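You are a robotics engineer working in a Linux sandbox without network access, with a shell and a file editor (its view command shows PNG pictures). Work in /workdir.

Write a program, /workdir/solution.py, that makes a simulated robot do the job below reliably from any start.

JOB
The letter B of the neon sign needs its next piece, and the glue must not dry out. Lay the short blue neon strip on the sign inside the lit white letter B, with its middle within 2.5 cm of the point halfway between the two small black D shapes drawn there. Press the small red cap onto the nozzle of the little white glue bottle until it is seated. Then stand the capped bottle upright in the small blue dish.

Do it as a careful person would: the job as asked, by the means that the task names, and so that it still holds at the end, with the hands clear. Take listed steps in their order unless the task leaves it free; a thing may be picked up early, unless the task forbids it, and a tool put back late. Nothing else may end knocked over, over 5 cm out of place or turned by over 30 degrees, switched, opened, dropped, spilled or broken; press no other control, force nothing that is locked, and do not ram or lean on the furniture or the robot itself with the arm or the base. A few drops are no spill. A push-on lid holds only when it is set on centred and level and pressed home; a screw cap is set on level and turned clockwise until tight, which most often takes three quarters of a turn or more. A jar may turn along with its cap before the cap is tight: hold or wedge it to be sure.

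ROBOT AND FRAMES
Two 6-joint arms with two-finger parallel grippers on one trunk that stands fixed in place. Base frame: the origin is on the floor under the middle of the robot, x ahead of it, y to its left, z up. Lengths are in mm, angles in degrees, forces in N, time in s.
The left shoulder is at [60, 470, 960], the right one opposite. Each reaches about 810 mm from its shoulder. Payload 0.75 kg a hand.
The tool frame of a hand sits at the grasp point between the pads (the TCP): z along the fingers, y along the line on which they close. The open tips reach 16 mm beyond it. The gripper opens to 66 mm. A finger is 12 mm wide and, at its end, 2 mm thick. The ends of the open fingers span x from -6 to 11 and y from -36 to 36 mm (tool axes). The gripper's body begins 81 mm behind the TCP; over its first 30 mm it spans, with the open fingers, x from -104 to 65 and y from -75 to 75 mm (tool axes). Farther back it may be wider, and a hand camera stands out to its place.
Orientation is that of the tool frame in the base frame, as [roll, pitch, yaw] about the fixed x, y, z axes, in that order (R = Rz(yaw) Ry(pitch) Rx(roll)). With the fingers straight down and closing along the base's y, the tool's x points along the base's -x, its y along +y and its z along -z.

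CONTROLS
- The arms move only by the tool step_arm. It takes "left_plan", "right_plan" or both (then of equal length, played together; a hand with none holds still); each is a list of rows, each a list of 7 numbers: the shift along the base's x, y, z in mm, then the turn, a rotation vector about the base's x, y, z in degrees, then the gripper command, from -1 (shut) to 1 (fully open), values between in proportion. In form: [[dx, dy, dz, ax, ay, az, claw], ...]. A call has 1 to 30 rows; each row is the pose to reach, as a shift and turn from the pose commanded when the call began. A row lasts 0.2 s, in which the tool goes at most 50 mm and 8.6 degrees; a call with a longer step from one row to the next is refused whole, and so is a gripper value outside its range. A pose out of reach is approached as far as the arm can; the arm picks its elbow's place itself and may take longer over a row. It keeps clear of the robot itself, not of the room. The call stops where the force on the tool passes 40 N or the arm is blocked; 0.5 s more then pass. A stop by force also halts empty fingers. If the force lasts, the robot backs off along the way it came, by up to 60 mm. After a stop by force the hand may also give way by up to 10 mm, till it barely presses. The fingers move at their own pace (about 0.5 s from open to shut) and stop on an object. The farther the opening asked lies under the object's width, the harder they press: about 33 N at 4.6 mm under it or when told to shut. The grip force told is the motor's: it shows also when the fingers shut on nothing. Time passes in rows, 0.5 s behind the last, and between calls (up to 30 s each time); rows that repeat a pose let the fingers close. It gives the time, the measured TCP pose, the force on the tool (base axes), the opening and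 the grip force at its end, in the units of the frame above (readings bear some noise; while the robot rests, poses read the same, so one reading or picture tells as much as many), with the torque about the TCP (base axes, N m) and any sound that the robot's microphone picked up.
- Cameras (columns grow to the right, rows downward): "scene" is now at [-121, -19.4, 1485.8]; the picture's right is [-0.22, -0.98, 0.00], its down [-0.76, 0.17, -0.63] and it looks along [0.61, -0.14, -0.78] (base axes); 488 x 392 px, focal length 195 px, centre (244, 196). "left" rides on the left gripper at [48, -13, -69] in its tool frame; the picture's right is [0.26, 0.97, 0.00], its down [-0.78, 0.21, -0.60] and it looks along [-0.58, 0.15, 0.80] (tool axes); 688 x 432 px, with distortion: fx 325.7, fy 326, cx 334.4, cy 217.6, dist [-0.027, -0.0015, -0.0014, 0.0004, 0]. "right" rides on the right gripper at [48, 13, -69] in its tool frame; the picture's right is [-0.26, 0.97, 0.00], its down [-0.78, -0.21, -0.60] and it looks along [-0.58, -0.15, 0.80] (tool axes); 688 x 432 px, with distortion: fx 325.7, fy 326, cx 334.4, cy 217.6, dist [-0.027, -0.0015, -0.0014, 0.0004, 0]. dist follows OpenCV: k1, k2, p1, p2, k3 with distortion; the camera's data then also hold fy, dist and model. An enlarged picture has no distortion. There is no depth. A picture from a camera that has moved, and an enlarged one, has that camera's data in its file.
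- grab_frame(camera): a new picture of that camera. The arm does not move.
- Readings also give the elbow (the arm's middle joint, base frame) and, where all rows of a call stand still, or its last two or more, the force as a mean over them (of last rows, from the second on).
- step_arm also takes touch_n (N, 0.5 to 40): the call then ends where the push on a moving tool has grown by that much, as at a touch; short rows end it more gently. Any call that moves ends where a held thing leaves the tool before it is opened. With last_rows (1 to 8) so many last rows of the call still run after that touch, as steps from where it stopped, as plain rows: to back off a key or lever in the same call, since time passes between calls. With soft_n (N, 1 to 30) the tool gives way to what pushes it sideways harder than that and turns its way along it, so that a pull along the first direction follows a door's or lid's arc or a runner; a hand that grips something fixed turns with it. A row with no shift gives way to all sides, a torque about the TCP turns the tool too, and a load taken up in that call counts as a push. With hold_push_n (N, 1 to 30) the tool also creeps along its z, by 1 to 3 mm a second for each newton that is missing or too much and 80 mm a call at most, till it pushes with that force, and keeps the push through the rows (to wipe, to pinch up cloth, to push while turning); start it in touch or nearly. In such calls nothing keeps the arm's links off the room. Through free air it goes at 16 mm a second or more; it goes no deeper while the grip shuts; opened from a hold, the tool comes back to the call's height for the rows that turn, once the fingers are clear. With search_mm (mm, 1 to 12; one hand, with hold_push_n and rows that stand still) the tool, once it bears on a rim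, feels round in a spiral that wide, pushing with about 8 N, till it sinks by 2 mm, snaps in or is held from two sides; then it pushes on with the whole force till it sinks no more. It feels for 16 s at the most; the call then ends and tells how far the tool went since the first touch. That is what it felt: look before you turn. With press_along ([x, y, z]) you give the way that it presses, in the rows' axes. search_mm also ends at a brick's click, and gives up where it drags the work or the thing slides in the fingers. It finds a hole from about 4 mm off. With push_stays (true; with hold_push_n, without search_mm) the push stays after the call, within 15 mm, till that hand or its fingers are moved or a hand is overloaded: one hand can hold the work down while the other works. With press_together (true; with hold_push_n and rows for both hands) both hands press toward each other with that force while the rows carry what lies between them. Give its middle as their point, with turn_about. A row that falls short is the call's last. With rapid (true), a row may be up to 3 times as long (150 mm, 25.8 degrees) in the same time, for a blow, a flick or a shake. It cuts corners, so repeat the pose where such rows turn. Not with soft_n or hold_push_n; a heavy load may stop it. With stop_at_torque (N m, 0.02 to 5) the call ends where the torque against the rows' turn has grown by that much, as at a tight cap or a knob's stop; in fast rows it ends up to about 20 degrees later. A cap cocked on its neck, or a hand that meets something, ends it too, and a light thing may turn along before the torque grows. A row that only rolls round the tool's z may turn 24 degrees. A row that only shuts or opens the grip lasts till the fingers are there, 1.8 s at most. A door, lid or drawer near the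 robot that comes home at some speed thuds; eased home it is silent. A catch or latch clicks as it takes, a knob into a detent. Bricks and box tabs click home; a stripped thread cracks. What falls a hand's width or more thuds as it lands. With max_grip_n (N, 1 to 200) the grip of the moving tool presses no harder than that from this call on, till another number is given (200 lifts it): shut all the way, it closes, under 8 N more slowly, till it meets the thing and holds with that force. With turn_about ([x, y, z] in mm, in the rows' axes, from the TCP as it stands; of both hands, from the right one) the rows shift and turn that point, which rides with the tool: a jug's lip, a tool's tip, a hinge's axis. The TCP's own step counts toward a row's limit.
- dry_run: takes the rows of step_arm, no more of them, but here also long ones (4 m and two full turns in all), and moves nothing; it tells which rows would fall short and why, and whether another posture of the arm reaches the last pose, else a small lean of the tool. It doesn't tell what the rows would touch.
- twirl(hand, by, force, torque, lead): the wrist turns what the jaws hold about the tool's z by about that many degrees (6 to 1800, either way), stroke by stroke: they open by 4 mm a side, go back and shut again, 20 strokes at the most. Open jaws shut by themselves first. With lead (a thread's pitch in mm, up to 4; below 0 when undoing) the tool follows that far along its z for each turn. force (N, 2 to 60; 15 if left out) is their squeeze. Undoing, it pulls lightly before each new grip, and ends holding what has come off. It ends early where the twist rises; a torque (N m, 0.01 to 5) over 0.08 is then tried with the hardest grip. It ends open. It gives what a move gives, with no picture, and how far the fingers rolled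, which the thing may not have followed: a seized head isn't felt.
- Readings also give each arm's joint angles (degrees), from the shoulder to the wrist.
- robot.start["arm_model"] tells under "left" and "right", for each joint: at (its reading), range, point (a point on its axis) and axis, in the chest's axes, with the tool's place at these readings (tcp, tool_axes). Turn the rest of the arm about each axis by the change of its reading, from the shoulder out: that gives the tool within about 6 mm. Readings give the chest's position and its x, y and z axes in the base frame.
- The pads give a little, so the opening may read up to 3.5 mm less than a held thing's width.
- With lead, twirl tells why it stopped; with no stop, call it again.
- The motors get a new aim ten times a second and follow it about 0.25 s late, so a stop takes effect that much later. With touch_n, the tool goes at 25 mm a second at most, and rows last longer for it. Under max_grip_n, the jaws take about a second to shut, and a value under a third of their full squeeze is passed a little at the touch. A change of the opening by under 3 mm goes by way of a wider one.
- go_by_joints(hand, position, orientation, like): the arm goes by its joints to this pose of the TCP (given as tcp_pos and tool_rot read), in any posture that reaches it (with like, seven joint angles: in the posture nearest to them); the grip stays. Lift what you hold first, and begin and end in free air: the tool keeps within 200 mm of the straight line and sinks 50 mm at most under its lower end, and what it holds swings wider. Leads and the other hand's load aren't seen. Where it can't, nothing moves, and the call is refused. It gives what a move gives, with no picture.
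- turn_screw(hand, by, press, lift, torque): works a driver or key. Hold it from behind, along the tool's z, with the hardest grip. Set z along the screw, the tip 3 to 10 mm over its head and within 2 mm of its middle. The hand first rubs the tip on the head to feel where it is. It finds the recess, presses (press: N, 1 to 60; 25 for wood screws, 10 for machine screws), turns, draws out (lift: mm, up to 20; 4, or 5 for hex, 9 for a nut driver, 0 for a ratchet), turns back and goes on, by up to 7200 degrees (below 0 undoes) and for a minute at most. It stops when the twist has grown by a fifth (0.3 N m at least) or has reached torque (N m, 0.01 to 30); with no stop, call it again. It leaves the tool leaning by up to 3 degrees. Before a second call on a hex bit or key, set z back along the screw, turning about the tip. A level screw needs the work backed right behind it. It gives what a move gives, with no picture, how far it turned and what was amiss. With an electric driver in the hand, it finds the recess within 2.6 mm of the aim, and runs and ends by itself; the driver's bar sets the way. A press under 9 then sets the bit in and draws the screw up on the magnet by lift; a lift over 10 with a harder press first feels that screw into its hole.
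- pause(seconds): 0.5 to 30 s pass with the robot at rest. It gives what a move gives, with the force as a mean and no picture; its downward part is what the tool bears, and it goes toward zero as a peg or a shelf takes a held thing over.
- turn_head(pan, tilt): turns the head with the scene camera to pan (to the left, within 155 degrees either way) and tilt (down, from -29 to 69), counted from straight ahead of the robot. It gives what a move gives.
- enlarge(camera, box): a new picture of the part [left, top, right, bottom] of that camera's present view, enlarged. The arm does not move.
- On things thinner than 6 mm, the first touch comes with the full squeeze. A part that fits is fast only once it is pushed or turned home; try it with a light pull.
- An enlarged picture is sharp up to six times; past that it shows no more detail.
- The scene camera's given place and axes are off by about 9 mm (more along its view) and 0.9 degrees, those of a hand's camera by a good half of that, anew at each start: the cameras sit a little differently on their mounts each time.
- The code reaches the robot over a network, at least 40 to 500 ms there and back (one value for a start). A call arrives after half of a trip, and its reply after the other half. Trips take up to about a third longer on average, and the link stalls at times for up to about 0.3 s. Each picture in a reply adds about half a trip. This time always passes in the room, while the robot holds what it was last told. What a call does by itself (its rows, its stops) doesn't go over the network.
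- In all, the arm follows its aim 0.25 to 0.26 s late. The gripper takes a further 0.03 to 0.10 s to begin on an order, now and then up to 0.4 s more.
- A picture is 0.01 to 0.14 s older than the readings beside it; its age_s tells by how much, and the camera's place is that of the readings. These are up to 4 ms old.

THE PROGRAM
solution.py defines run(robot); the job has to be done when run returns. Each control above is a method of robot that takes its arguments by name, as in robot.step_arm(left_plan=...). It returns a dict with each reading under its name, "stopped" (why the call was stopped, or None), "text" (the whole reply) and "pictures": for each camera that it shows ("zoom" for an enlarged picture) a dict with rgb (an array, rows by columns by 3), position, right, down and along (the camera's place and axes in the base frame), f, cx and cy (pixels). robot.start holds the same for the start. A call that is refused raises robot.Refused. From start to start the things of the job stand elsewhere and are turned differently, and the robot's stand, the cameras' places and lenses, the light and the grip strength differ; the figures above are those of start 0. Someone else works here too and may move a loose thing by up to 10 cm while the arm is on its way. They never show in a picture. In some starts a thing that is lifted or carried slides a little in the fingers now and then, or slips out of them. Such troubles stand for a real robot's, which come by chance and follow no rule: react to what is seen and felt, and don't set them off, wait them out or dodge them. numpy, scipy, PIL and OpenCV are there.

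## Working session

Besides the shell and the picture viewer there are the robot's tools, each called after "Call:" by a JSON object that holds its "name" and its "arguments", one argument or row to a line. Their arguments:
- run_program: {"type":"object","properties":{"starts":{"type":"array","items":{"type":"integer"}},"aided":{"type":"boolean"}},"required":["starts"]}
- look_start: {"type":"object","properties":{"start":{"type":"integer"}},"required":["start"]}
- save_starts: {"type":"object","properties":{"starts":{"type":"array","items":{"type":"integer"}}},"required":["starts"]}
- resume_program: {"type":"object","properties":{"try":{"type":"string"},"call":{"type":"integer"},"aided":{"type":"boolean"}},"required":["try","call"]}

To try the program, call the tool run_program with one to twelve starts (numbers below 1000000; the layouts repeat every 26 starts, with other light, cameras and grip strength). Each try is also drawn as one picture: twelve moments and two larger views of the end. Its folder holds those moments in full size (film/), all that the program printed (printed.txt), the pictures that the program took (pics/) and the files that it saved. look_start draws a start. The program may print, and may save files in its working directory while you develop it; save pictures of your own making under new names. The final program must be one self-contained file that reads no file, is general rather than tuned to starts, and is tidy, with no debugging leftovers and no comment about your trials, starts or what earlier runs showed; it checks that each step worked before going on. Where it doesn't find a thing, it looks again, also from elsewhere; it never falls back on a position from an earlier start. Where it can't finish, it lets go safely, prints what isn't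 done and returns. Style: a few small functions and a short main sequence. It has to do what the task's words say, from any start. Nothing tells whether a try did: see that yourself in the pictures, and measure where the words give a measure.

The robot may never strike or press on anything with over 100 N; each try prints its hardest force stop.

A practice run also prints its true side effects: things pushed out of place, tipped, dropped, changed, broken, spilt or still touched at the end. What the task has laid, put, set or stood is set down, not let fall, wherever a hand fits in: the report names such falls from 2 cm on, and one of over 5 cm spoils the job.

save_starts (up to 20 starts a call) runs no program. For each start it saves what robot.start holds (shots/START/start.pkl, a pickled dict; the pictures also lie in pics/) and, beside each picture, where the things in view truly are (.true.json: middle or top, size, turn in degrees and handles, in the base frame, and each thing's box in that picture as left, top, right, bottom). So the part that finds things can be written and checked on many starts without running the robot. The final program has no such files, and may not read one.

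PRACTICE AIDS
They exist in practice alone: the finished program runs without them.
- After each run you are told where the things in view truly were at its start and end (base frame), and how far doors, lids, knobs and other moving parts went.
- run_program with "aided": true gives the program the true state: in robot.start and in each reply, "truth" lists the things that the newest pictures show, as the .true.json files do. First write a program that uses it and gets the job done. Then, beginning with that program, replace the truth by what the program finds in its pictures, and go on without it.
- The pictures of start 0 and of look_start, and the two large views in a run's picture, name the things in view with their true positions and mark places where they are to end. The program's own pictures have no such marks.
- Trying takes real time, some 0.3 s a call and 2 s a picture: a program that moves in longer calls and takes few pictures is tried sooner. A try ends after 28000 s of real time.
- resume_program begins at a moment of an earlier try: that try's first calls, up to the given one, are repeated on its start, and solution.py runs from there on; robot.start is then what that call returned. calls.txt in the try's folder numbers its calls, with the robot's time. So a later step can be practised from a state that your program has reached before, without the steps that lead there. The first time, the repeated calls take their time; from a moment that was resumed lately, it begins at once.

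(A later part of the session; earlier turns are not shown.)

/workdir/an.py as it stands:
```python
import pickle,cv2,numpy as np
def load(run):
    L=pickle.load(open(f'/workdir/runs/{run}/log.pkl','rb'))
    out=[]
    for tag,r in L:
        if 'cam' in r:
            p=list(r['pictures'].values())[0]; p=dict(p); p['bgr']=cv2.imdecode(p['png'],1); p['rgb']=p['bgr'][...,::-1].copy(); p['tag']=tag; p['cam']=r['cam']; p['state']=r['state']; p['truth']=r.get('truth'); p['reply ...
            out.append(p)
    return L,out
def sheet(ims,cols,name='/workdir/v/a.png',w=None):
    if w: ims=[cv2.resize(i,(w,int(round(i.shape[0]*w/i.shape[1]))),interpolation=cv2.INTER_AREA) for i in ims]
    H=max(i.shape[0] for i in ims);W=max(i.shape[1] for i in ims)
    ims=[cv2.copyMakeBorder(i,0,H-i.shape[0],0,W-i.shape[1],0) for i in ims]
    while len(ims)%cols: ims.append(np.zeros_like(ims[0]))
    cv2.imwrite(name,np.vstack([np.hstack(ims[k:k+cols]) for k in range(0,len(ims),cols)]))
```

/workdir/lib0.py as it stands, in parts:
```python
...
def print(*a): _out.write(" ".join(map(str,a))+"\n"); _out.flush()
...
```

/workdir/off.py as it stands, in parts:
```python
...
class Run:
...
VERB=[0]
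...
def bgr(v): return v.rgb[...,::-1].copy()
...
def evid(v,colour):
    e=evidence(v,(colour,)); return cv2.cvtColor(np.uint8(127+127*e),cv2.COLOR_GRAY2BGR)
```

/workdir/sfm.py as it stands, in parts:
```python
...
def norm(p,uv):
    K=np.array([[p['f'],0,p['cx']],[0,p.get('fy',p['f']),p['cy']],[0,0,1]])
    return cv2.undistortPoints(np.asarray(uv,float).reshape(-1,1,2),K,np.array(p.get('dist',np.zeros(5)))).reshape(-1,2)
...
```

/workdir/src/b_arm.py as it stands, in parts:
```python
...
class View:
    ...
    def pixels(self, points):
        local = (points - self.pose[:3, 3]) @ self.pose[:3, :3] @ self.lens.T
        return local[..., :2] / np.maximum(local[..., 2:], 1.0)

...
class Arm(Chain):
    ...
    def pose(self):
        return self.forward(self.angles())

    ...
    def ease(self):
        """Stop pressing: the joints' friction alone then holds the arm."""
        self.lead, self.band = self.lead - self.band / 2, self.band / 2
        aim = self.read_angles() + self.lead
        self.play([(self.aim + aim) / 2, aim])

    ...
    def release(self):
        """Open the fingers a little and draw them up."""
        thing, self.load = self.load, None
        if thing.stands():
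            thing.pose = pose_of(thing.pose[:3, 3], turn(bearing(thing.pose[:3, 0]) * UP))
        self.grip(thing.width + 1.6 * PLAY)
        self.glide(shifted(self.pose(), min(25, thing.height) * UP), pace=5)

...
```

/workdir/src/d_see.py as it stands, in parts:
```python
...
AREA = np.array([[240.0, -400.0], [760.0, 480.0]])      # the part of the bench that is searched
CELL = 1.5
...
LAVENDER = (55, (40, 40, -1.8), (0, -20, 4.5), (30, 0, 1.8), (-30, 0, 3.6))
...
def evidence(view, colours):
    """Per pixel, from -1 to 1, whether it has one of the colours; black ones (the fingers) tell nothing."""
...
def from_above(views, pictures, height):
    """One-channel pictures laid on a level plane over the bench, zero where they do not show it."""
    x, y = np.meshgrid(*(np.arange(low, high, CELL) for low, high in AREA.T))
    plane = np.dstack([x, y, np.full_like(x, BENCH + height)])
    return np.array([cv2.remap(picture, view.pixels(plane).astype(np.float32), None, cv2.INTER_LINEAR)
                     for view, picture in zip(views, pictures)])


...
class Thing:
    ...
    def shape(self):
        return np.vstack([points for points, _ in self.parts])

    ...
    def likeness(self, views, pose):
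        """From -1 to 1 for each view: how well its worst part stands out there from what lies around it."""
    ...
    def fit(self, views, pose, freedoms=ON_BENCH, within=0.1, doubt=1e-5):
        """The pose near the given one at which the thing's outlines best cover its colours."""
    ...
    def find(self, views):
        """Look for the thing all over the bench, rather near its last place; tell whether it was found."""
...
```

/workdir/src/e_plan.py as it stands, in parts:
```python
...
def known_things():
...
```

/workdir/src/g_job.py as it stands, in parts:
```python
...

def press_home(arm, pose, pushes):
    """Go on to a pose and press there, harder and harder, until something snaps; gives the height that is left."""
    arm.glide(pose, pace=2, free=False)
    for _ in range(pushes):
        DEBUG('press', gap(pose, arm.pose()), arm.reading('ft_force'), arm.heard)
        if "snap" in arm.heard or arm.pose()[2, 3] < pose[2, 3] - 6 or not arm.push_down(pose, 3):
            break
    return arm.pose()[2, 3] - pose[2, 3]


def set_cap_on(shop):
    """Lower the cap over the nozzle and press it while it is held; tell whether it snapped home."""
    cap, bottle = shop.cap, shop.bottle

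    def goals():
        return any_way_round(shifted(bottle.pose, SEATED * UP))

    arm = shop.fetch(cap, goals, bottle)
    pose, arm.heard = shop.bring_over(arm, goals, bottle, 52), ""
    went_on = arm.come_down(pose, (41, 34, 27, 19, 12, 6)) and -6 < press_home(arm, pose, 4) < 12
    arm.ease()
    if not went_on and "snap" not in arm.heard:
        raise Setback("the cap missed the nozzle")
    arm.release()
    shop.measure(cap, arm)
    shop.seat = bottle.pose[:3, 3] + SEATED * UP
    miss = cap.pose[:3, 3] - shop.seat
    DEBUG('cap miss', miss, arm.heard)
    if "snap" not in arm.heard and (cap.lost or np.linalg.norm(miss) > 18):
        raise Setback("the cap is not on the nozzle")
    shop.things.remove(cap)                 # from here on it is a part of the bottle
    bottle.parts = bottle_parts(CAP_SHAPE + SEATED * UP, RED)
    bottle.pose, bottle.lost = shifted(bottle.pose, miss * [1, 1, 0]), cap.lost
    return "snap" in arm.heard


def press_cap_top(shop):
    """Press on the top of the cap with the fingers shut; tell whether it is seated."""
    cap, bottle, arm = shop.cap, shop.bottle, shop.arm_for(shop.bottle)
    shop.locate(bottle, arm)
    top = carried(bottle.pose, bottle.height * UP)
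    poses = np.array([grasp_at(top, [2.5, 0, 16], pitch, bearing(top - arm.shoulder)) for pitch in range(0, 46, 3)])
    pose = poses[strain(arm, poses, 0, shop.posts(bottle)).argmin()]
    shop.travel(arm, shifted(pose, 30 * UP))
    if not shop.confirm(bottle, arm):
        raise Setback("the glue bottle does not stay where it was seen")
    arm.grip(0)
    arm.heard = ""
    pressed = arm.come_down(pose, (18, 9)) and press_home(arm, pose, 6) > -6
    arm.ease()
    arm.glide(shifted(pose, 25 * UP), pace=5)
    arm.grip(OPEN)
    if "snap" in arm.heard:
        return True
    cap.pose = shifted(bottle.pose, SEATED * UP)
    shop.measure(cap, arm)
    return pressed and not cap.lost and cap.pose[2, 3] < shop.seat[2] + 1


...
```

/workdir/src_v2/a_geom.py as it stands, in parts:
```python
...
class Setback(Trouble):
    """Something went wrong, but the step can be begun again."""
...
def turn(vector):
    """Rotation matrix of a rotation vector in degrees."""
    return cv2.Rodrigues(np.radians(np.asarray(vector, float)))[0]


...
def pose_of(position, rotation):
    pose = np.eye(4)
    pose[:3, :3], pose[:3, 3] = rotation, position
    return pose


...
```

```bash
cd /workdir && cat src/e_plan.py src/dev.py; cat dev.sh show.sh; cat off.py
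```

```text
# ---------------------------------------------------------------- planning

Move = namedtuple("Move", "cost arm twist grasp goal")


def hand_balls(arm, opening):
    """Balls (x, y, z, radius) in the tool frame: those of the fingers, and those of the rest of the hand."""
    fingers = [(2.5, side * (opening / 2 + out), z, radius) for side in (-1, 1)
               for out, z, radius in ((0, 11, 5), (2, -4, 8), (5, -22, 11), (8, -42, 14), (11, -64, 17))]
    camera = [(50, y - 13 * arm.sign, -82, 24) for y in (-10, 10)]
    rail = [(0, y, -96, 22) for y in (-56, -28, 0, 28, 56)]
    rest = [(-80, 0, -116, 28), (-40, 0, -116, 25), (0, 0, -135, 38), (0, 0, -195, 42)]
    return np.array(fingers), np.array(camera + rail + rest)


def all_balls(arm):
    """The hand's balls, and points of what it holds."""
    load = [] if arm.load is None else [np.insert(carried(arm.held, arm.load.shape()[::3]), 3, 2, axis=1)]
    return np.vstack([*hand_balls(arm, arm.opening), *load])


def room_for(balls, poses, posts, floor):
    """For each tool pose, the least gap between the balls and the floor or any post."""
    centres = np.einsum("nij,bj->nbi", poses[:, :3, :3], balls[:, :3]) + poses[:, None, :3, 3]
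    gaps = [centres[..., 2] - floor]
    for x, y, radius, top in posts:
        aside = np.linalg.norm(centres[..., :2] - [x, y], axis=-1) - radius
        gaps.append(np.hypot(np.maximum(aside, 0), np.maximum(centres[..., 2] - top, 0)))
    return (np.min(gaps, axis=0) - balls[:, 3]).min(1)


def strain(arm, poses, opening, posts):
    """How awkward each tool pose is; infinite where it is out of reach or the hand has no room."""
    fingers, body = hand_balls(arm, opening)
    finger_room, room = room_for(fingers, poses, posts, BENCH - 8), room_for(body, poses, posts, BENCH + 15)
    finger_room = np.where(finger_room < 0, -1, room_for(fingers, poses, posts, 0))
    reach = arm.reach(poses)
    slack, across = arm.length - np.linalg.norm(reach, axis=1), unit(np.cross(UP, reach))
    droop = np.arccos(np.minimum(1 - slack / arm.length, 1))[:, None]       # of the forearm, against the reach
    beneath = np.cos(droop) * np.cross(across, unit(reach)) - np.sin(droop) * unit(reach)
    bend, sideways = (np.sum(way * poses[:, :3, 2], 1) for way in (beneath, across))        # of the wrist
    wants = ((slack, 65, 25), (slack, 35, 8), (room, 17, 6), (finger_room, 10, 4))
    cost = (sum((np.maximum(wanted - have, 0) / scale) ** 2 for have, wanted, scale in wants) + 3 * (1 + poses[:, 2, 2])
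            + 4 * sideways ** 2 + 2 * (1 - np.sum(across * poses[:, :3, 1], 1)))
    return np.where((slack > 12) & (room > 3) & (finger_room > 0) & (bend + 0.35 * np.abs(sideways) > 0.25), cost, np.inf)


def grasp_at(point, tool_point, pitch, heading=0):
    """The tool's pose in a thing's frame, with a point of the tool on a point of the thing."""
    return pose_of(point - leaning(heading, pitch) @ tool_point, leaning(heading, pitch))


def strip_grasps(strip):
    """Ways to hold the strip: the turn that the closing fingers give it, the grasp and a cost."""
    return [(twist, grasp_at(turn(heading * UP) @ [-back, 0, 0], [8.5, 0, 16], pitch, heading), (twist / 9) ** 2 + (back / 12) ** 2)
            for twist in range(-20, 21, 5) for heading in (0, 180) for pitch in range(0, 46, 3) for back in (3, 9, 15)]


def round_grasps(thing, grasp):
    """Ways to hold a round thing; `grasp` gives the grasp for a pitch against its axis."""
    if thing.lies():
        return [(twist, grasp(sign * pitch), 0) for twist in (0, 180) for sign in (-1, 1) for pitch in range(42, 115, 4)]
    pitches = range(0, 46, 3) if thing.stands() else range(129, 145, 3)
    return [(twist, grasp(pitch), 0) for twist in range(0, 360, 10) for pitch in pitches]


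def cap_grasps(cap):
    """The pads hold only on the cap's short, straight skirt, so the fingertips go right down to the bench."""
    def skirt_depth(pitch):
        return (6.5 - 6 * np.sin(np.radians(pitch))) / np.cos(np.radians(pitch))

    if cap.stands():
        return round_grasps(cap, lambda pitch: grasp_at(6.5 * UP, [2.5, 0, 16 - skirt_depth(pitch)], pitch))
    return round_grasps(cap, lambda pitch: grasp_at(4 * UP, [2.5, 0, 11], pitch))


def bottle_grasps(bottle):
    return round_grasps(bottle, lambda pitch: grasp_at(27 * UP, [2.5, 0, 6], pitch))


def any_way_round(pose):
    """Goals for a round thing, each with its cost."""
    return [(pose @ spun(yaw), 0) for yaw in range(0, 360, 10)]


def best_goal(arm, thing, grasp, goals, posts):
    """The cost and the pose of the goal at which a grasp is the least strain."""
    poses, costs = map(np.array, zip(*goals))
    costs = costs + strain(arm, poses @ grasp, thing.width + PLAY, posts)
    return costs.min(), poses[costs.argmin()]


def best_grasp(arms, thing, goals, pick_posts, place_posts, tries):
    """The move that brings a thing to one of its goals with the least strain, or None."""
    grasps, moves = [(spun(twist), grasp, cost) for twist, grasp, cost in thing.grasps(thing)], []
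    picks = np.array([thing.pose @ twist @ grasp for twist, grasp, _ in grasps])
    for arm in arms:
        costs = strain(arm, picks, thing.width + 2 * PLAY, pick_posts) + [cost for _, _, cost in grasps]
        for i in np.argsort(costs)[:min(tries, np.isfinite(costs).sum())]:
            cost, goal = best_goal(arm, thing, grasps[i][1], goals, place_posts)
            moves.append(Move(costs[i] + cost, arm, *grasps[i][:2], goal))
    for move in sorted(moves, key=lambda move: move.cost):
        ends = (thing.pose @ move.twist @ move.grasp, move.goal @ move.grasp)
        if np.isfinite(move.cost) and all(move.arm.solve(end) is not None for end in ends):
            DEBUG('move' if tries > 50 else 'D', thing.name, move.arm.side, 'cost', move.cost, 'pitch', *[np.degrees(np.arccos(-p[2, 2])) for p in ends], 'slack', *[move.arm.length - np.linalg.norm(move.arm.reach(p)) for p in ends], *[move.arm.solve(p).round() for p in ends])
            return move
    return None


def viewpoint(arm, point, side, distance, posts):
    """A tool pose from which the camera sees a point past the fingers and what they hold."""
    heading = bearing(point - arm.shoulder)
    aim, swing = ([-12, 0, 0], 15) if arm.load is None else ([5, side * 70, 0], 0)
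    choices = [(leaning(heading + side * swing, pitch, side * swing), distance + more, more / 20 + abs(pitch - 25) / 8)
               for pitch in range(10, 51, 5) for more in (0, 20, 40, 70, 110)]
    poses = np.array([pose_of(point - axes @ (aim + away * UP), axes) for axes, away, _ in choices])
    cramped = room_for(all_balls(arm), poses, posts, BENCH + 15) < 25
    costs = strain(arm, poses, OPEN, posts) + [cost for _, _, cost in choices] + 50 * cramped
    return poses[costs.argmin()] if np.isfinite(costs.min()) else arm.drawn_in(shifted(poses[-6], 30 * UP))


# ---------------------------------------------------------------- the things of the job

SEATED = 50.5                                           # height of the seated cap's rim on the bottle
CAP_SHAPE = lathe((8.6, 0), (8.6, 8), (5.5, 32.6))
BODY_SHAPE = lathe((15.5, 0), (15.5, 39), (13, 44.5))
NOZZLE_SHAPE = lathe((6.0, 55.7), (1.1, 80))


def bottle_parts(top, colour):
    """The body, which the top may hide in part, and the top."""
    return [(BODY_SHAPE, (LAVENDER, colour)), (top, (colour,))]


def known_things():
    section = [(-3.1, 6.5), (-3.1, 9), (-1.6, 11), (1.6, 11), (3.1, 9), (3.1, 6.5)]
    bow = [[[x, y - 3.3 * (x / 37) ** 2, z] for y, z in section] for x in (-37, -12, 12, 37)]
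    tray = np.vstack([[x, y, 0] + lathe((7, 0), (10, 13.5)) for x in (-35, 35) for y in (-25, 25)])
    return [Thing("neon strip", [(np.vstack(bow[i:i + 2]), (PALE_BLUE,)) for i in range(3)], radius=40, height=11,
                  levels=(13, 9, 17, 4, 22), lengths=(45, 100), widths=(3, 20), least=0.2, width=6, squeeze=15, grasps=strip_grasps,
                  rests=[shifted(spun(yaw), 4 * UP) for yaw in (0, 180)]),
            Thing("cap", [(CAP_SHAPE, (RED,))], radius=10, height=33, levels=(8, 14), lengths=(12, 55), widths=(10, 35),
                  least=0.38, width=19, squeeze=22, grasps=cap_grasps,
                  rests=[np.eye(4), *on_its_side(16, 7.5, 98), pose_of(32.6 * UP, turn([0, 180, 0]))]),
            Thing("glue bottle", bottle_parts(NOZZLE_SHAPE, TAN), radius=16, height=83, levels=(18,),
                  lengths=(20, 90), widths=(18, 60), least=0.15, width=31, squeeze=18, grasps=bottle_grasps,
                  rests=[np.eye(4), *on_its_side(25, 15.5, 90)]),
            Thing("dish", [(tray, (DEEP_BLUE,))], radius=52, height=14, levels=(10,), lengths=(60, 125), widths=(40, 100), least=0.3),
            Thing("tape roll", [(lathe((41, 0), (41, 20)), (TAN,))], radius=42, height=46, levels=(5,), lengths=(60, 150),
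                  widths=(50, 110), least=0.03)]


# ======== DEV ========
import pickle, time as _time, traceback
np.set_printoptions(suppress=True, linewidth=200, precision=2)
_out = open("out.txt", "w")
LOG = []
def say(*a):
    _out.write(" ".join(str(np.round(x, 2)) if isinstance(x, (float, np.floating)) else str(x) for x in a) + "\n"); _out.flush()
class Proxy:
    def __init__(s, robot):
        s._r = robot; s.start = robot.start; s.Refused = robot.Refused; s.T = {}; s.n = 0; s.t = 0
        s._log('start', {}, robot.start)
    def _log(s, name, kw, r):
        for t in r.get('truth', []): s.T[t['name']] = t
        s.t = r.get('time', s.t)
        r2 = dict(r)
        if r.get('pictures'):
            r2['pictures'] = {c: {**{k: v for k, v in p.items() if k != 'rgb'}, 'png': cv2.imencode('.png', p['rgb'][..., ::-1])[1]} for c, p in r['pictures'].items()}
        LOG.append((name, kw, r2))
        for k in ('left', 'right'):
            if k + '_plan' in kw and np.linalg.norm(r[k + '_ft_force']) > 33: say('   FORCE', s.n, r[k + '_ft_force'])
        if r.get('stopped'): say('   STOPPED', s.n, r['stopped'])
        for k in r:
            if 'sound' in k or 'heard' in k or 'micro' in k: say('   SOUND', s.n, k, r[k])
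    def __getattr__(s, name):
        f = getattr(s._r, name)
        def call(**kw):
            r = f(**kw); s.n += 1; s._log(name, kw, r); return r
        return call
VIEWS = []
_vi = View.__init__
def _vinit(self, picture, arm):
    _vi(self, picture, arm); self.n = len(LOG) - 1
    VIEWS.append(dict(n=self.n, side=arm.side, angles=self.angles, width=arm.reading('width'), opening=arm.opening))
View.__init__ = _vinit
ARMS = []
_ai = Arm.__init__
def _ainit(self, *a):
    _ai(self, *a); ARMS.append(self)
Arm.__init__ = _ainit
MOVES = []
_fo = Arm.follow
def _follow(self, path, free=True):
    q0 = self.angles(); res = _fo(self, path, free)
    MOVES.append(dict(n=len(LOG) - 1, side=self.side, q0=q0, path=np.array(path), q1=self.angles(), lead=self.aim - self.read_angles(), err=gap(self.forward(path[-1]), self.pose())))
    return res
Arm.follow = _follow
_main = run
def run(robot):
    global PROXY
    p = PROXY = Proxy(robot)
    try:
        _main(p)
        if p.T: report(p)
    except Exception: say(traceback.format_exc()); print(traceback.format_exc()[-600:])
    finally: pickle.dump(dict(log=LOG, views=VIEWS, moves=MOVES, errors={a.side: a.errors for a in ARMS}), open('log.pkl', 'wb'))
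def resumed(robot, run, n):
    D = pickle.load(open(f'/workdir/runs/{run}/log.pkl', 'rb')); arms = []
    for s in ('left', 'right'):
        a = Arm(robot, s); a.errors = D['errors'][s]
        m = [m for m in D['moves'] if m['side'] == s and m['n'] <= n][-1]
        a.aim = m['q1'] - a.errors[:6] + m['lead']; a.lead = [m for m in D['moves'] if m['side'] == s and m['n'] <= n][-2]['lead']
        for name, kw, r in D['log'][m['n'] + 1:n + 1]:
            if s + '_plan' in kw: a.aim = a.inverse(advanced(a.forward(a.aim), np.array(kw[s + '_plan'][-1][:6])), a.aim)
        a.opening = max(a.reading('width'), 0); arms.append(a)
    return arms
def st(arm, tag, P=None):
    say(tag, arm.robot.n, arm.pose()[:3, 3], '' if P is None else gap(P, arm.pose()), 'F', arm.reading('ft_force'), 'w', arm.reading('width'), arm.reading('grip_force'))
def DEBUG(*a):
    if a[0] in ('D',) or a[0] in NAMES and a[4] < 0: return
    say(f'{PROXY.n:3d} {PROXY.t:4.0f}s', *a)
NAMES = {'neon strip': 'blue neon piece', 'cap': 'glue cap', 'glue bottle': 'glue bottle', 'dish': 'dish for end caps', 'tape roll': 'nearly used up roll of clear tape'}
def TRUE(thing, pose):
    t = PROXY.T.get(NAMES[thing.name])
    if t is None: return ''
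    c = np.array(t.get('centre') or t['top']); h = {'neon strip': 6, 'cap': 16.3, 'glue bottle': 40, 'dish': 4}[thing.name]
    return f"vs true {np.round(carried(pose, UP * h) - c, 1)} tilt {t.get('tilt')}/{np.degrees(np.arccos(min(1, pose[2, 2]))):.0f}"

def report(p):
    S = {t['name']: t for _, _, r in LOG[::-1] for t in r.get('truth', [])}
    c = lambda T, n: np.array(T[n].get('centre') or T[n]['top'])
    goal = c(S, 'neon sign') + [-65, 323, 0]
    out = f"RESULT strip {np.round(c(p.T, NAMES['neon strip']) - goal)} tilt {p.T[NAMES['neon strip']].get('tilt')} cap {c(p.T, 'glue cap') - c(p.T, 'glue bottle')} bottle {c(p.T, 'glue bottle') - c(p.T, NAMES['dish'])}"
    say(out)
#!/bin/bash
cd /workdir; ./mk.sh a_geom.py b_arm.py c_cal.py d_see.py e_plan.py f_shop.py g_job.py "$@" dev.py
#!/bin/bash
# show.sh run... : compact log
for r in "$@"; do echo "== $r"; grep -vE "^ *[0-9]+ +[0-9]+s (found|neon strip \[|cap \[|glue bottle \[|dish \[|tape roll \[)" /workdir/runs/$r/out.txt | sed -E 's/ +/ /g; s/\[ /[/g' | cut -c1-${W:-170}; done
"""offline access to a dev run"""
import pickle,sys,os,glob,time,types
def source(parts):
    return ''.join(open('/workdir/src/'+p).read() for p in parts)
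PARTS=sorted(os.path.basename(p) for p in glob.glob('/workdir/src/[a-m]_*.py'))
exec(source(PARTS))
from an import sheet
np.set_printoptions(suppress=True,linewidth=200,precision=2)
class Run:
    def __init__(s,run):
        s.D=pickle.load(open(f'/workdir/runs/{run}/log.pkl','rb')); s.log=s.D['log']; s.moves=s.D['moves']; s.name=run
        rb=types.SimpleNamespace(start=s.log[0][2])
        s.arms={h:Arm(rb,h) for h in ('left','right')}
        for h,a in s.arms.items(): a.errors=s.D['errors'][h]
        s.T={}
        for _,_,r in s.log[::-1]:
            for t in r.get('truth',[]): s.T[t['name']]=t
        s.views=[]
        for v in s.D['views']:
            if s.log[v['n']][0] not in ('grab_frame','enlarge') or any(w.n==v['n'] for w in s.views): continue
            a=s.arms[v['side']]; p=dict(list(s.log[v['n']][2]['pictures'].values())[0]); p['rgb']=cv2.imdecode(p['png'],1)[...,::-1]
            a.reply=[r for _,_,r in s.log[:v['n']+1] if 'left_tcp_pos' in r][-1]
            w=View(p,a); w.n=v['n']; w.width=v['width']; w.truth={t['name']:t for t in s.log[v['n']][2].get('truth',[])}; s.views.append(w)
        for a in s.arms.values():
            V=[v for v in s.views[:20] if v.arm is a]
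            if V: a.tint=tint_of(V)
VERB=[0]
def DEBUG(*a):
    if VERB[0]: print('   ',*[np.round(x,2) if isinstance(x,(float,np.floating)) else x for x in a])
RUNS=[f'014_start{i}' for i in range(6)]+['012_start1','012_start4','012_start8','012_start20','012_start22','012_start21','012_start15','012_start18','006_start0','006_start3']
def bgr(v): return v.rgb[...,::-1].copy()
def ortho(views, box, z, res=1.0):
    x0,x1,y0,y1=box
    X,Y=np.meshgrid(np.arange(x1,x0,-res),np.arange(y1,y0,-res),indexing='ij'); P=np.stack([X,Y,0*X+z],-1); out=[]
    for v in views:
        u=v.pixels(P).astype(np.float32); im=cv2.remap(v.rgb.astype(np.float32),u[...,0],u[...,1],cv2.INTER_LINEAR,borderValue=(np.nan,)*3)
        out.append(im)
    return np.array(out)
def draw(v,thing,pose,im=None,col=(0,255,255)):
    im=bgr(v) if im is None else im
    for pts,_ in thing.parts:
        h=cv2.convexHull(np.clip(v.pixels(carried(pose,pts)),-2000,3000).astype(np.float32))
        cv2.polylines(im,[np.int32(h*16)],True,col,1,cv2.LINE_AA,4)
    return im
def evid(v,colour):
    e=evidence(v,(colour,)); return cv2.cvtColor(np.uint8(127+127*e),cv2.COLOR_GRAY2BGR)
```

```bash
cd /workdir && ./show.sh 027_start70 | sed -n 1,90p; cat pstat.py; python3 pstat.py 019 020 021 2>&1 | tail -40
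```

```text
== 027_start70
 [0.02 -1. 0. -162.62]
 [0. 0. 1. 854. ]
 [0. 0. 0. 1. ]]
 43 75s move cap right cost 0.85 pitch 30.0 30.0 slack 187.51 59.7 [44. 22. 104. -4. 24. 6.] [49. 40. 62. -0. 48. 0.]
 43 75s move cap right cost 0.85 pitch 30.0 30.0 slack 187.51 59.7 [44. 22. 104. -4. 24. 6.] [49. 40. 62. -0. 48. 0.]
 47 109s measure glue bottle right [471.54 8.67 851.23] shift [-3.83 -0.81 3.88 0. 0. 0.94] [0.55 0.68] vs true [1.5 -4.3 1.2] tilt 0/0
 52 120s measure cap right [430.96 -113.74 849.37] shift [-0.15 0.21 0.9 0. 0. -0.2 ] [0.87 0.89] vs true [1. -3.7 -0.3] tilt 0/0
 52 120s move cap right cost 0.83 pitch 30.0 30.0 slack 187.28 61.79 [45. 22. 104. -4. 24. 6.] [49. 39. 63. 1. 48. -1.]
 55 125s confirm cap shift [-0.02 -0.03 -0.12] 0.86 0.99 vs true [0.9 -3.8 -0.4] tilt 0/0
 59 131s down [1.64 -0.11 1.81]
 60 133s gripped [2.39 -0.79 1.89 0.58 -0.21 0.05] 19.7 19.0
 68 143s confirm glue bottle shift [-0.08 0.01 -0.29] 0.6 1.0 vs true [1.5 -4.3 0.9] tilt 0/0
 69 143s in hand cap [1.51 2.08 -0.97 -1.09 1.75 0.38] [0.69 0.76 0.78] vs true [1.4 -5.3 -0.8] tilt 1/0 vs true [3.4 -2.9 -1.8] tilt 1/2
 76 152s press [1.82 1.54 2.44 0.41 -0.93 0.34] [11.8, 11.1, 10.5] 
 77 153s press [-0.46 1.38 1.47 0.22 -0.28 0.2 ] [6.0, 6.9, 9.1] 
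 78 154s press [-1.74 -1.11 1.14 -0.36 0.27 0.12] [5.6, 6.5, 11.8] 
 79 156s press [-2.66 -2.47 -1.03 -0.56 0.72 -0.4 ] [11.8, 12.4, 18.6] 
 81 158s SETBACK the cap missed the nozzle
 82 158s in hand cap [2.32 2.23 6.36 -0.3 2.41 0.99] [0.44 0.57 0.51] vs true [3.3 -2.4 -10.3] tilt 9/1 vs true [6.3 -0.1 -4. ] tilt 9/4
103 185s move cap right cost 0.83 pitch 30.0 30.0 slack 182.41 61.9 [45. 22. 103. -4. 26. 6.] [49. 39. 63. 1. 48. -1.]
103 185s move cap right cost 0.83 pitch 30.0 30.0 slack 182.41 61.9 [45. 22. 103. -4. 26. 6.] [49. 39. 63. 1. 48. -1.]
108 195s measure glue bottle right [505.16 11.96 850.79] shift [33.71 3.27 -0.15 0. 0. -16.32] [0.12 -0.87] vs true [-14.8 -11. 24.8] tilt 90/0
200 360s TROUBLE the glue bottle cannot be found
RESULT strip [65. 83. 3.] tilt 0 cap [-90. -130. 0.] bottle [63. -125. 12.]
import re,glob,sys
for f in sorted(sum((glob.glob(f'runs/{p}_start*/out.txt') for p in sys.argv[1:]),[])):
    out=[]; 
    for l in open(f):
        m=re.search(r' press \[(.*?)\] \[(.*?)\] ?(.*)',l)
        if m:
            g=[float(x) for x in m[1].split()]; F=[float(x) for x in m[2].split(',')]
            out.append(f'({g[0]:.0f},{g[1]:.0f},{g[2]:.1f};{F[2]:.0f}{"S" if "snap" in m[3] else ""})')
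        elif 'cap miss' in l: out.append('|'+re.sub(r' +',' ',l.split('cap miss')[1].strip())+'|')
        elif 'SOUND' in l and 'snap' in l: out.append('SNAP')
        elif 'missed the nozzle' in l: out.append('MISSED')
    if out: print(f.split('/')[1][:3]+f.split('/')[1][9:],' '.join(out))
01911 (1,-1,2.9;13) (1,-1,2.2;10) (0,0,1.3;12) (-0,0,0.9;14) SNAP |[-1.28 1.1 -0.53] snap|
01912 (1,0,4.1;4) (-0,-1,3.5;4) (-0,-2,3.6;7) (-0,-2,3.2;16) |[-1.86 -1.97 4.63]| (1,1,4.3;9) (-1,-1,0.3;4) SNAP (-2,-2,-0.4;4S)
01913 (1,-1,3.2;10) (-0,0,2.4;10) (-1,2,1.3;10) SNAP (-2,3,-2.8;16S) |[-0.48 0.68 -0.96] snap|
01914 (1,-1,3.2;10) (1,0,1.4;7) SNAP (-0,1,-2.2;8S) |[ 0.96 -0.96 -0.71] snap|
01916 (1,2,3.5;14) SNAP (-2,-2,-0.4;4S) |[-2.44 -0.98 -0.96] snap|
0198 (2,-1,3.6;12) (1,0,3.0;11) (0,1,2.4;15) SNAP (-4,4,-1.8;8S) |[-0.32 1.37 -0.52] snap|
02017 (-0,-1,2.6;8) (-2,0,-0.9;4) SNAP (-2,0,-2.5;7S) |[-2.01 0.28 -1.11] snap| SNAP
02019 (1,1,4.2;10) (0,0,3.3;9) (-1,-1,2.5;10) (-2,-2,1.5;13) |[-2.17 -2.49 5.37]| (1,1,3.4;10) (-0,-1,0.5;5) SNAP (-2,-1,-1.7;13S)
02023 (2,1,3.1;12) (0,-0,2.5;8) (-2,-1,1.8;10) SNAP (-3,-3,-3.7;10S) |[-0.9 -0.35 -1.04] snap|
02024 (1,-1,3.0;11) (1,-1,2.6;10) (-1,1,2.3;11) (-1,1,1.9;15) |[-1.98 1.8 4.48]| (-1,-0,1.6;4) (-2,1,1.7;-1) (-2,1,1.9;-3) (-2,2,2.4;-5) (-1,0,1.6;-1) (-1,0,1.4;0) (-0,0,1.0;5) (-0,-0,-0.5;8) (-0,1,-1.3;4) (-0,1,-2.6;6) SNAP (-1,1,-4.0;7S)
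02025 (1,-1,1.7;8) SNAP (-0,-0,-1.2;4S) |[-0.38 0.74 -0.56] snap|
02031 (1,-2,3.5;12) (1,-1,2.9;11) SNAP (-0,1,-1.8;8S) |[-0.19 0.01 -0.8 ] snap|
02037 (1,-1,2.5;15) (0,-1,2.0;13) (-0,-1,1.5;18) (-1,0,0.6;17) |[-2.42 0.21 5.19]| (0,1,1.9;7) (-1,2,1.5;5) SNAP (-1,2,-2.8;5S)
02044 (1,1,3.4;10) SNAP (-1,-0,-1.2;9S) |[-1.18 1.01 -0.89] snap|
02046 (1,1,4.2;11) (-1,-0,1.1;6) SNAP (-1,-2,-1.6;13S) |[-1.26 -2.59 -0.68] snap|
02048 (0,0,0.7;9) (-0,-1,-0.9;7) SNAP (-1,-1,-2.0;8S) |[ 0.17 -0.63 -0.84] snap|
02156 (0,1,3.4;8) (-1,-2,0.6;6) SNAP (-1,-1,-1.0;9S) |[-0.59 -0.25 -0.5 ] snap|
02157 (0,0,-1.2;4) (-1,0,-1.8;6) (-1,1,-2.1;7) (-1,0,-2.6;15) |[-2.25 0.32 5.01]| (1,1,2.0;6) (1,0,1.2;10) (-1,0,-2.0;7) SNAP (-0,1,-3.3;12S)
```

```bash
cd /workdir && python3 - <<'EOF'
import re
p='src/g_job.py'; s=open(p).read()
s=s.replace('''def press_home(arm, pose, pushes):''','''def snapped(arm):
    """Whether the cap was heard to snap home, and not to pop off after that."""
    return arm.heard.rfind("snap") > arm.heard.rfind("pop")


def press_home(arm, pose, pushes):''')
s=s.replace('''        if "snap" in arm.heard or arm.pose()''','''        if snapped(arm) or arm.pose()''')
s=s.replace('''and -6 < press_home(arm, pose, 4) < 12
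    arm.ease()
    if not went_on and "snap" not in arm.heard:
        raise Setback("the cap missed the nozzle")
    arm.release()''','''and press_home(arm, pose, 2) < 12
    arm.ease()
    if not went_on and not snapped(arm):
        raise Setback("the cap is stopped above the nozzle")
    arm.release()                           # even a cap that is not seated would take the bottle up with it''')
s=s.replace('''if "snap" not in arm.heard and (cap.lost''','''if not snapped(arm) and (cap.lost''')
s=s.replace('''    return "snap" in arm.heard''','''    return snapped(arm)''')
s=s.replace('''    if "snap" in arm.heard:
        return True''','''    if snapped(arm):
        return True''')
open(p,'w').write(s)
EOF
grep -n "snap" src/g_job.py
cat > t_lie.py <<'EOF'
from off import *
R=Run('027_start70')
V=[v for v in R.views if v.n>=106]
print([(v.n,v.arm.side[0],round(v.f)) for v in V])
T=[r for _,_,r in R.log if r.get('truth')]
print([t for t in T[-1]['truth'] if t['name']=='glue bottle'] or [t for r in T[::-1] for t in r['truth'] if t['name']=='glue bottle'][:1])
c=np.array([520,23,866.])
ims=[]
for v in V:
    u=v.pixels(c[None])[0]
    if not (40<u[0]<v.rgb.shape[1]-40 and 40<u[1]<v.rgb.shape[0]-40): continue
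    d=np.linalg.norm(v.pose[:3,3]-c); r=int(70*v.f/d)
    M=np.float32([[100/r,0,100-u[0]*100/r],[0,100/r,100-u[1]*100/r]])
    a=cv2.warpAffine(bgr(v),M,(200,200)); b=cv2.warpAffine(evid(v,LAVENDER),M,(200,200))
    cv2.putText(a,f'{v.n}{v.arm.side[0]}',(2,12),0,0.45,(0,255,0))
    ims.append(np.vstack([a,b]))
ims=ims[:18]
while len(ims)%6: ims.append(0*ims[0])
cv2.imwrite('v/a.png',np.vstack([np.hstack(ims[i:i+6]) for i in range(0,len(ims),6)]))
EOF
python3 t_lie.py
```

```text
40:def snapped(arm):
41:    """Whether the cap was heard to snap home, and not to pop off after that."""
42:    return arm.heard.rfind("snap") > arm.heard.rfind("pop")
46:    """Go on to a pose and press there, harder and harder, until something snaps; gives the height that is left."""
50:        if snapped(arm) or arm.pose()[2, 3] < pose[2, 3] - 6 or not arm.push_down(pose, 3):
56:    """Lower the cap over the nozzle and press it while it is held; tell whether it snapped home."""
66:    if not went_on and not snapped(arm):
73:    if not snapped(arm) and (cap.lost or np.linalg.norm(miss) > 18):
78:    return snapped(arm)
97:    if snapped(arm):
[(106, 'r', 565), (108, 'r', 623), (110, 'r', 326), (112, 'r', 326), (114, 'r', 326), (116, 'r', 326), (119, 'l', 326), (121, 'l', 326), (123, 'l', 326), (125, 'l', 326), (127, 'l', 326), (129, 'l', 326), (131, 'l', 326), (133, 'l', 326), (135, 'l', 326), (137, 'l', 326), (140, 'r', 326), (142, 'r', 326), (144, 'r', 326), (146, 'r', 326), (148, 'r', 326), (150, 'r', 326), (152, 'r', 326), (154, 'r', 326), (156, 'r', 326), (158, 'r', 326), (161, 'l', 326), (163, 'l', 326), (165, 'l', 326), (167, 'l', 326), (169, 'l', 326), (171, 'l', 326), (173, 'l', 326), (175, 'l', 326), (177, 'l', 326), (179, 'l', 326), (182, 'r', 326), (184, 'r', 326), (186, 'r', 326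), (188, 'r', 326), (190, 'r', 326), (192, 'r', 326), (194, 'r', 326), (196, 'r', 326), (198, 'r', 326), (200, 'r', 326)]
[{'name': 'glue bottle', 'centre': [520.0, 23.0, 866.0], 'size': [31.0, 31.0, 80.0], 'yaw': -67.0, 'tilt': 90, 'foot_top_z': [850.0, 881.0]}]
```

View /workdir/v/a.png

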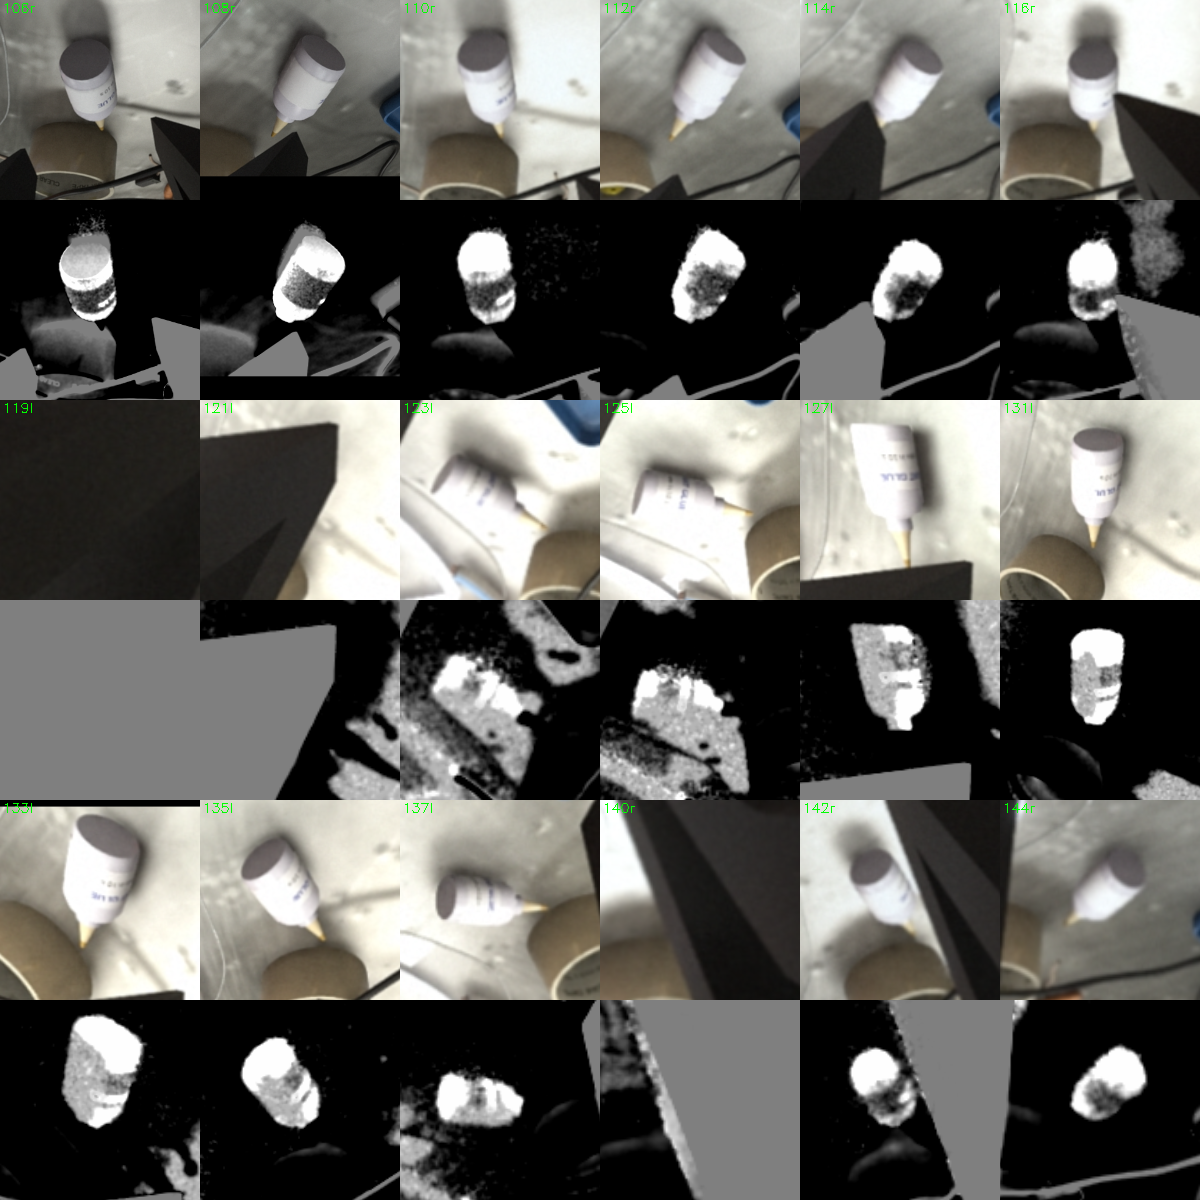

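```bash
cd /workdir && cat > t_lie2.py <<'EOF'
from off import *
R=Run('027_start70'); VERB[0]=1
V=[v for v in R.views if 110<=v.n<=116]
V2=[v for v in R.views if 110<=v.n<=158]
b=known_things()[2]
b.pose=pose_of([505,12,850],np.eye(3))
for views in (V,V2):
    print('find',b.find(views))
    seen=from_above(views,[evidence(v,(LAVENDER,)) for v in views],18)
    m=seen.sum(0)/(np.abs(seen).sum(0)+0.5)
    c=np.int32((np.array([520,23])-AREA[0])/CELL)
    im=m[c[1]-50:c[1]+50,c[0]-50:c[0]+50]
    cv2.imwrite(f'v/b{len(views)}.png',cv2.resize(np.uint8(127+127*im),None,fx=4,fy=4,interpolation=cv2.INTER_NEAREST))
    for yaw in range(0,360,30):
        p=pose_of([520,23,850],turn([0,0,yaw]))@b.rests[1]
        q=b.fit(views[:4],p,within=0.7); print(yaw,q[:3,3],q[:3,2],b.likeness(views[:4],q))
cv2.imwrite('v/a.png',np.hstack([cv2.imread(f'v/b{len(x)}.png') for x in (V,V2)]))
EOF
python3 t_lie2.py
```

```text
    glue bottle [489.9   4.7] [499.16   7.26 856.16] 1.0 -0.3 4
    glue bottle [489.9   4.7] [542.    25.48 827.42] 0.0 -1.15 4
    glue bottle [489.9   4.7] [494.37   6.66 868.09] 0.0 0.02 4
    glue bottle [ 750.98 -226.54] [ 752.77 -225.25  824.62] 1.0 -1.43 2
    glue bottle [ 750.98 -226.54] [ 776.02 -233.51  851.19] 0.0 -0.5 2
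    glue bottle [ 750.98 -226.54] [ 740.66 -233.48  862.62] 0.0 -0.82 2
    glue bottle [ 603.45 -208.6 ] [ 634.71 -181.63  852.25] 1.0 -0.98 2
    glue bottle [ 603.45 -208.6 ] [ 626.97 -219.97  866.56] 0.0 -0.14 2
    glue bottle [ 603.45 -208.6 ] [ 662.93 -160.44  870.37] 0.0 -0.07 2
find False
0 [537.1   20.37 890.  ] [ 0.89 -0.46  0.  ] [ 0.34 -0.3  -0.2   0.32]
30 [525.13  15.4  878.44] [ 0.9  -0.44  0.  ] [ 0.05 -0.57 -0.21  0.24]
60 [525.4   19.26 833.57] [0.7  0.71 0.  ] [-1.14 -0.3  -0.38 -0.26]
90 [546.58  21.87 823.58] [0.5  0.86 0.  ] [-1.13 -0.77 -0.56 -0.11]
120 [569.28 -24.87 879.04] [0.33 0.94 0.  ] [ 0.21  0.38 -0.1   0.24]
150 [535.49  19.19 844.44] [-0.98  0.2   0.  ] [-1.12 -1.13 -1.13 -1.13]
180 [547.04  22.59 849.28] [-0.99 -0.11  0.  ] [-1.09 -1.13 -1.13 -1.11]
210 [547.03  39.56 842.37] [-0.79 -0.61  0.  ] [-1.08 -1.03 -1.12 -1.09]
240 [538.94  52.26 837.65] [-0.51 -0.86  0.  ] [-1.11 -1.11 -1.13 -1.11]
270 [538.96  54.78 825.62] [ 0.09 -1.    0.  ] [-1.13 -1.13 -1.13 -1.13]
300 [477.76   0.9  886.57] [1.   0.08 0.  ] [-0.21 -0.48 -0.31  0.06]
330 [571.9   31.89 863.66] [ 0.79 -0.61  0.  ] [ 0.32  0.34 -0.    0.32]
    glue bottle [491.25   3.5 ] [583.15  25.63 814.82] 1.0 -0.91 6
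    glue bottle [491.25   3.5 ] [533.96   5.22 821.81] 0.0 -2.01 6
    glue bottle [491.25   3.5 ] [489.49   6.38 864.55] 0.0 -0.22 6
    glue bottle [ 739.94 -287.24] [ 750.18 -284.59  854.85] 1.0 -1.2 5
    glue bottle [ 739.94 -287.24] [ 732.96 -315.95  862.42] 0.0 -1.12 5
    glue bottle [ 739.94 -287.24] [ 752.12 -258.65  854.75] 0.0 -1.23 5
    glue bottle [ 705.75 -307.  ] [ 712.44 -348.23  874.21] 1.0 -1.87 3
    glue bottle [ 705.75 -307.  ] [ 694.08 -338.72  875.77] 0.0 -1.37 3
    glue bottle [ 705.75 -307.  ] [ 707.32 -280.26  866.47] 0.0 -1.0 3
    glue bottle [ 606.   -318.25] [ 579.28 -350.43  864.12] 1.0 -0.78 4
    glue bottle [ 606.   -318.25] [ 607.37 -343.82  864.37] 0.0 -1.64 4
    glue bottle [ 606.   -318.25] [ 562.12 -331.83  908.54] 0.0 -1.32 4
    glue bottle [ 739.5 -377.5] [ 746.07 -383.23  859.87] 1.0 -1.26 6
    glue bottle [ 739.5 -377.5] [ 761.45 -389.97  860.64] 0.0 -1.37 6
    glue bottle [ 739.5 -377.5] [ 742.4  -420.17  903.2 ] 0.0 -1.48 6
    glue bottle [ 666.53 -369.05] [ 684.86 -402.74  885.11] 1.0 -1.66 3
    glue bottle [ 666.53 -369.05] [ 648.23 -374.65  861.26] 0.0 -1.36 3
    glue bottle [ 666.53 -369.05] [ 677.53 -375.13  846.11] 0.0 -1.06 3
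    glue bottle [ 705. -295.] [ 719.85 -297.47  867.76] 1.0 -1.61 5
    glue bottle [ 705. -295.] [ 706.53 -320.82  874.57] 0.0 -1.3 5
    glue bottle [ 705. -295.] [ 720.54 -288.93  861.86] 0.0 -1.08 5
find False
0 [537.1   20.37 890.  ] [ 0.89 -0.46  0.  ] [ 0.34 -0.3  -0.2   0.32]
30 [525.13  15.4  878.44] [ 0.9  -0.44  0.  ] [ 0.05 -0.57 -0.21  0.24]
60 [525.4   19.26 833.57] [0.7  0.71 0.  ] [-1.14 -0.3  -0.38 -0.26]
90 [546.58  21.87 823.58] [0.5  0.86 0.  ] [-1.13 -0.77 -0.56 -0.11]
120 [569.28 -24.87 879.04] [0.33 0.94 0.  ] [ 0.21  0.38 -0.1   0.24]
150 [535.49  19.19 844.44] [-0.98  0.2   0.  ] [-1.12 -1.13 -1.13 -1.13]
180 [547.04  22.59 849.28] [-0.99 -0.11  0.  ] [-1.09 -1.13 -1.13 -1.11]
210 [547.03  39.56 842.37] [-0.79 -0.61  0.  ] [-1.08 -1.03 -1.12 -1.09]
240 [538.94  52.26 837.65] [-0.51 -0.86  0.  ] [-1.11 -1.11 -1.13 -1.11]
270 [538.96  54.78 825.62] [ 0.09 -1.    0.  ] [-1.13 -1.13 -1.13 -1.13]
300 [477.76   0.9  886.57] [1.   0.08 0.  ] [-0.21 -0.48 -0.31  0.06]
330 [571.9   31.89 863.66] [ 0.79 -0.61  0.  ] [ 0.32  0.34 -0.    0.32]
```

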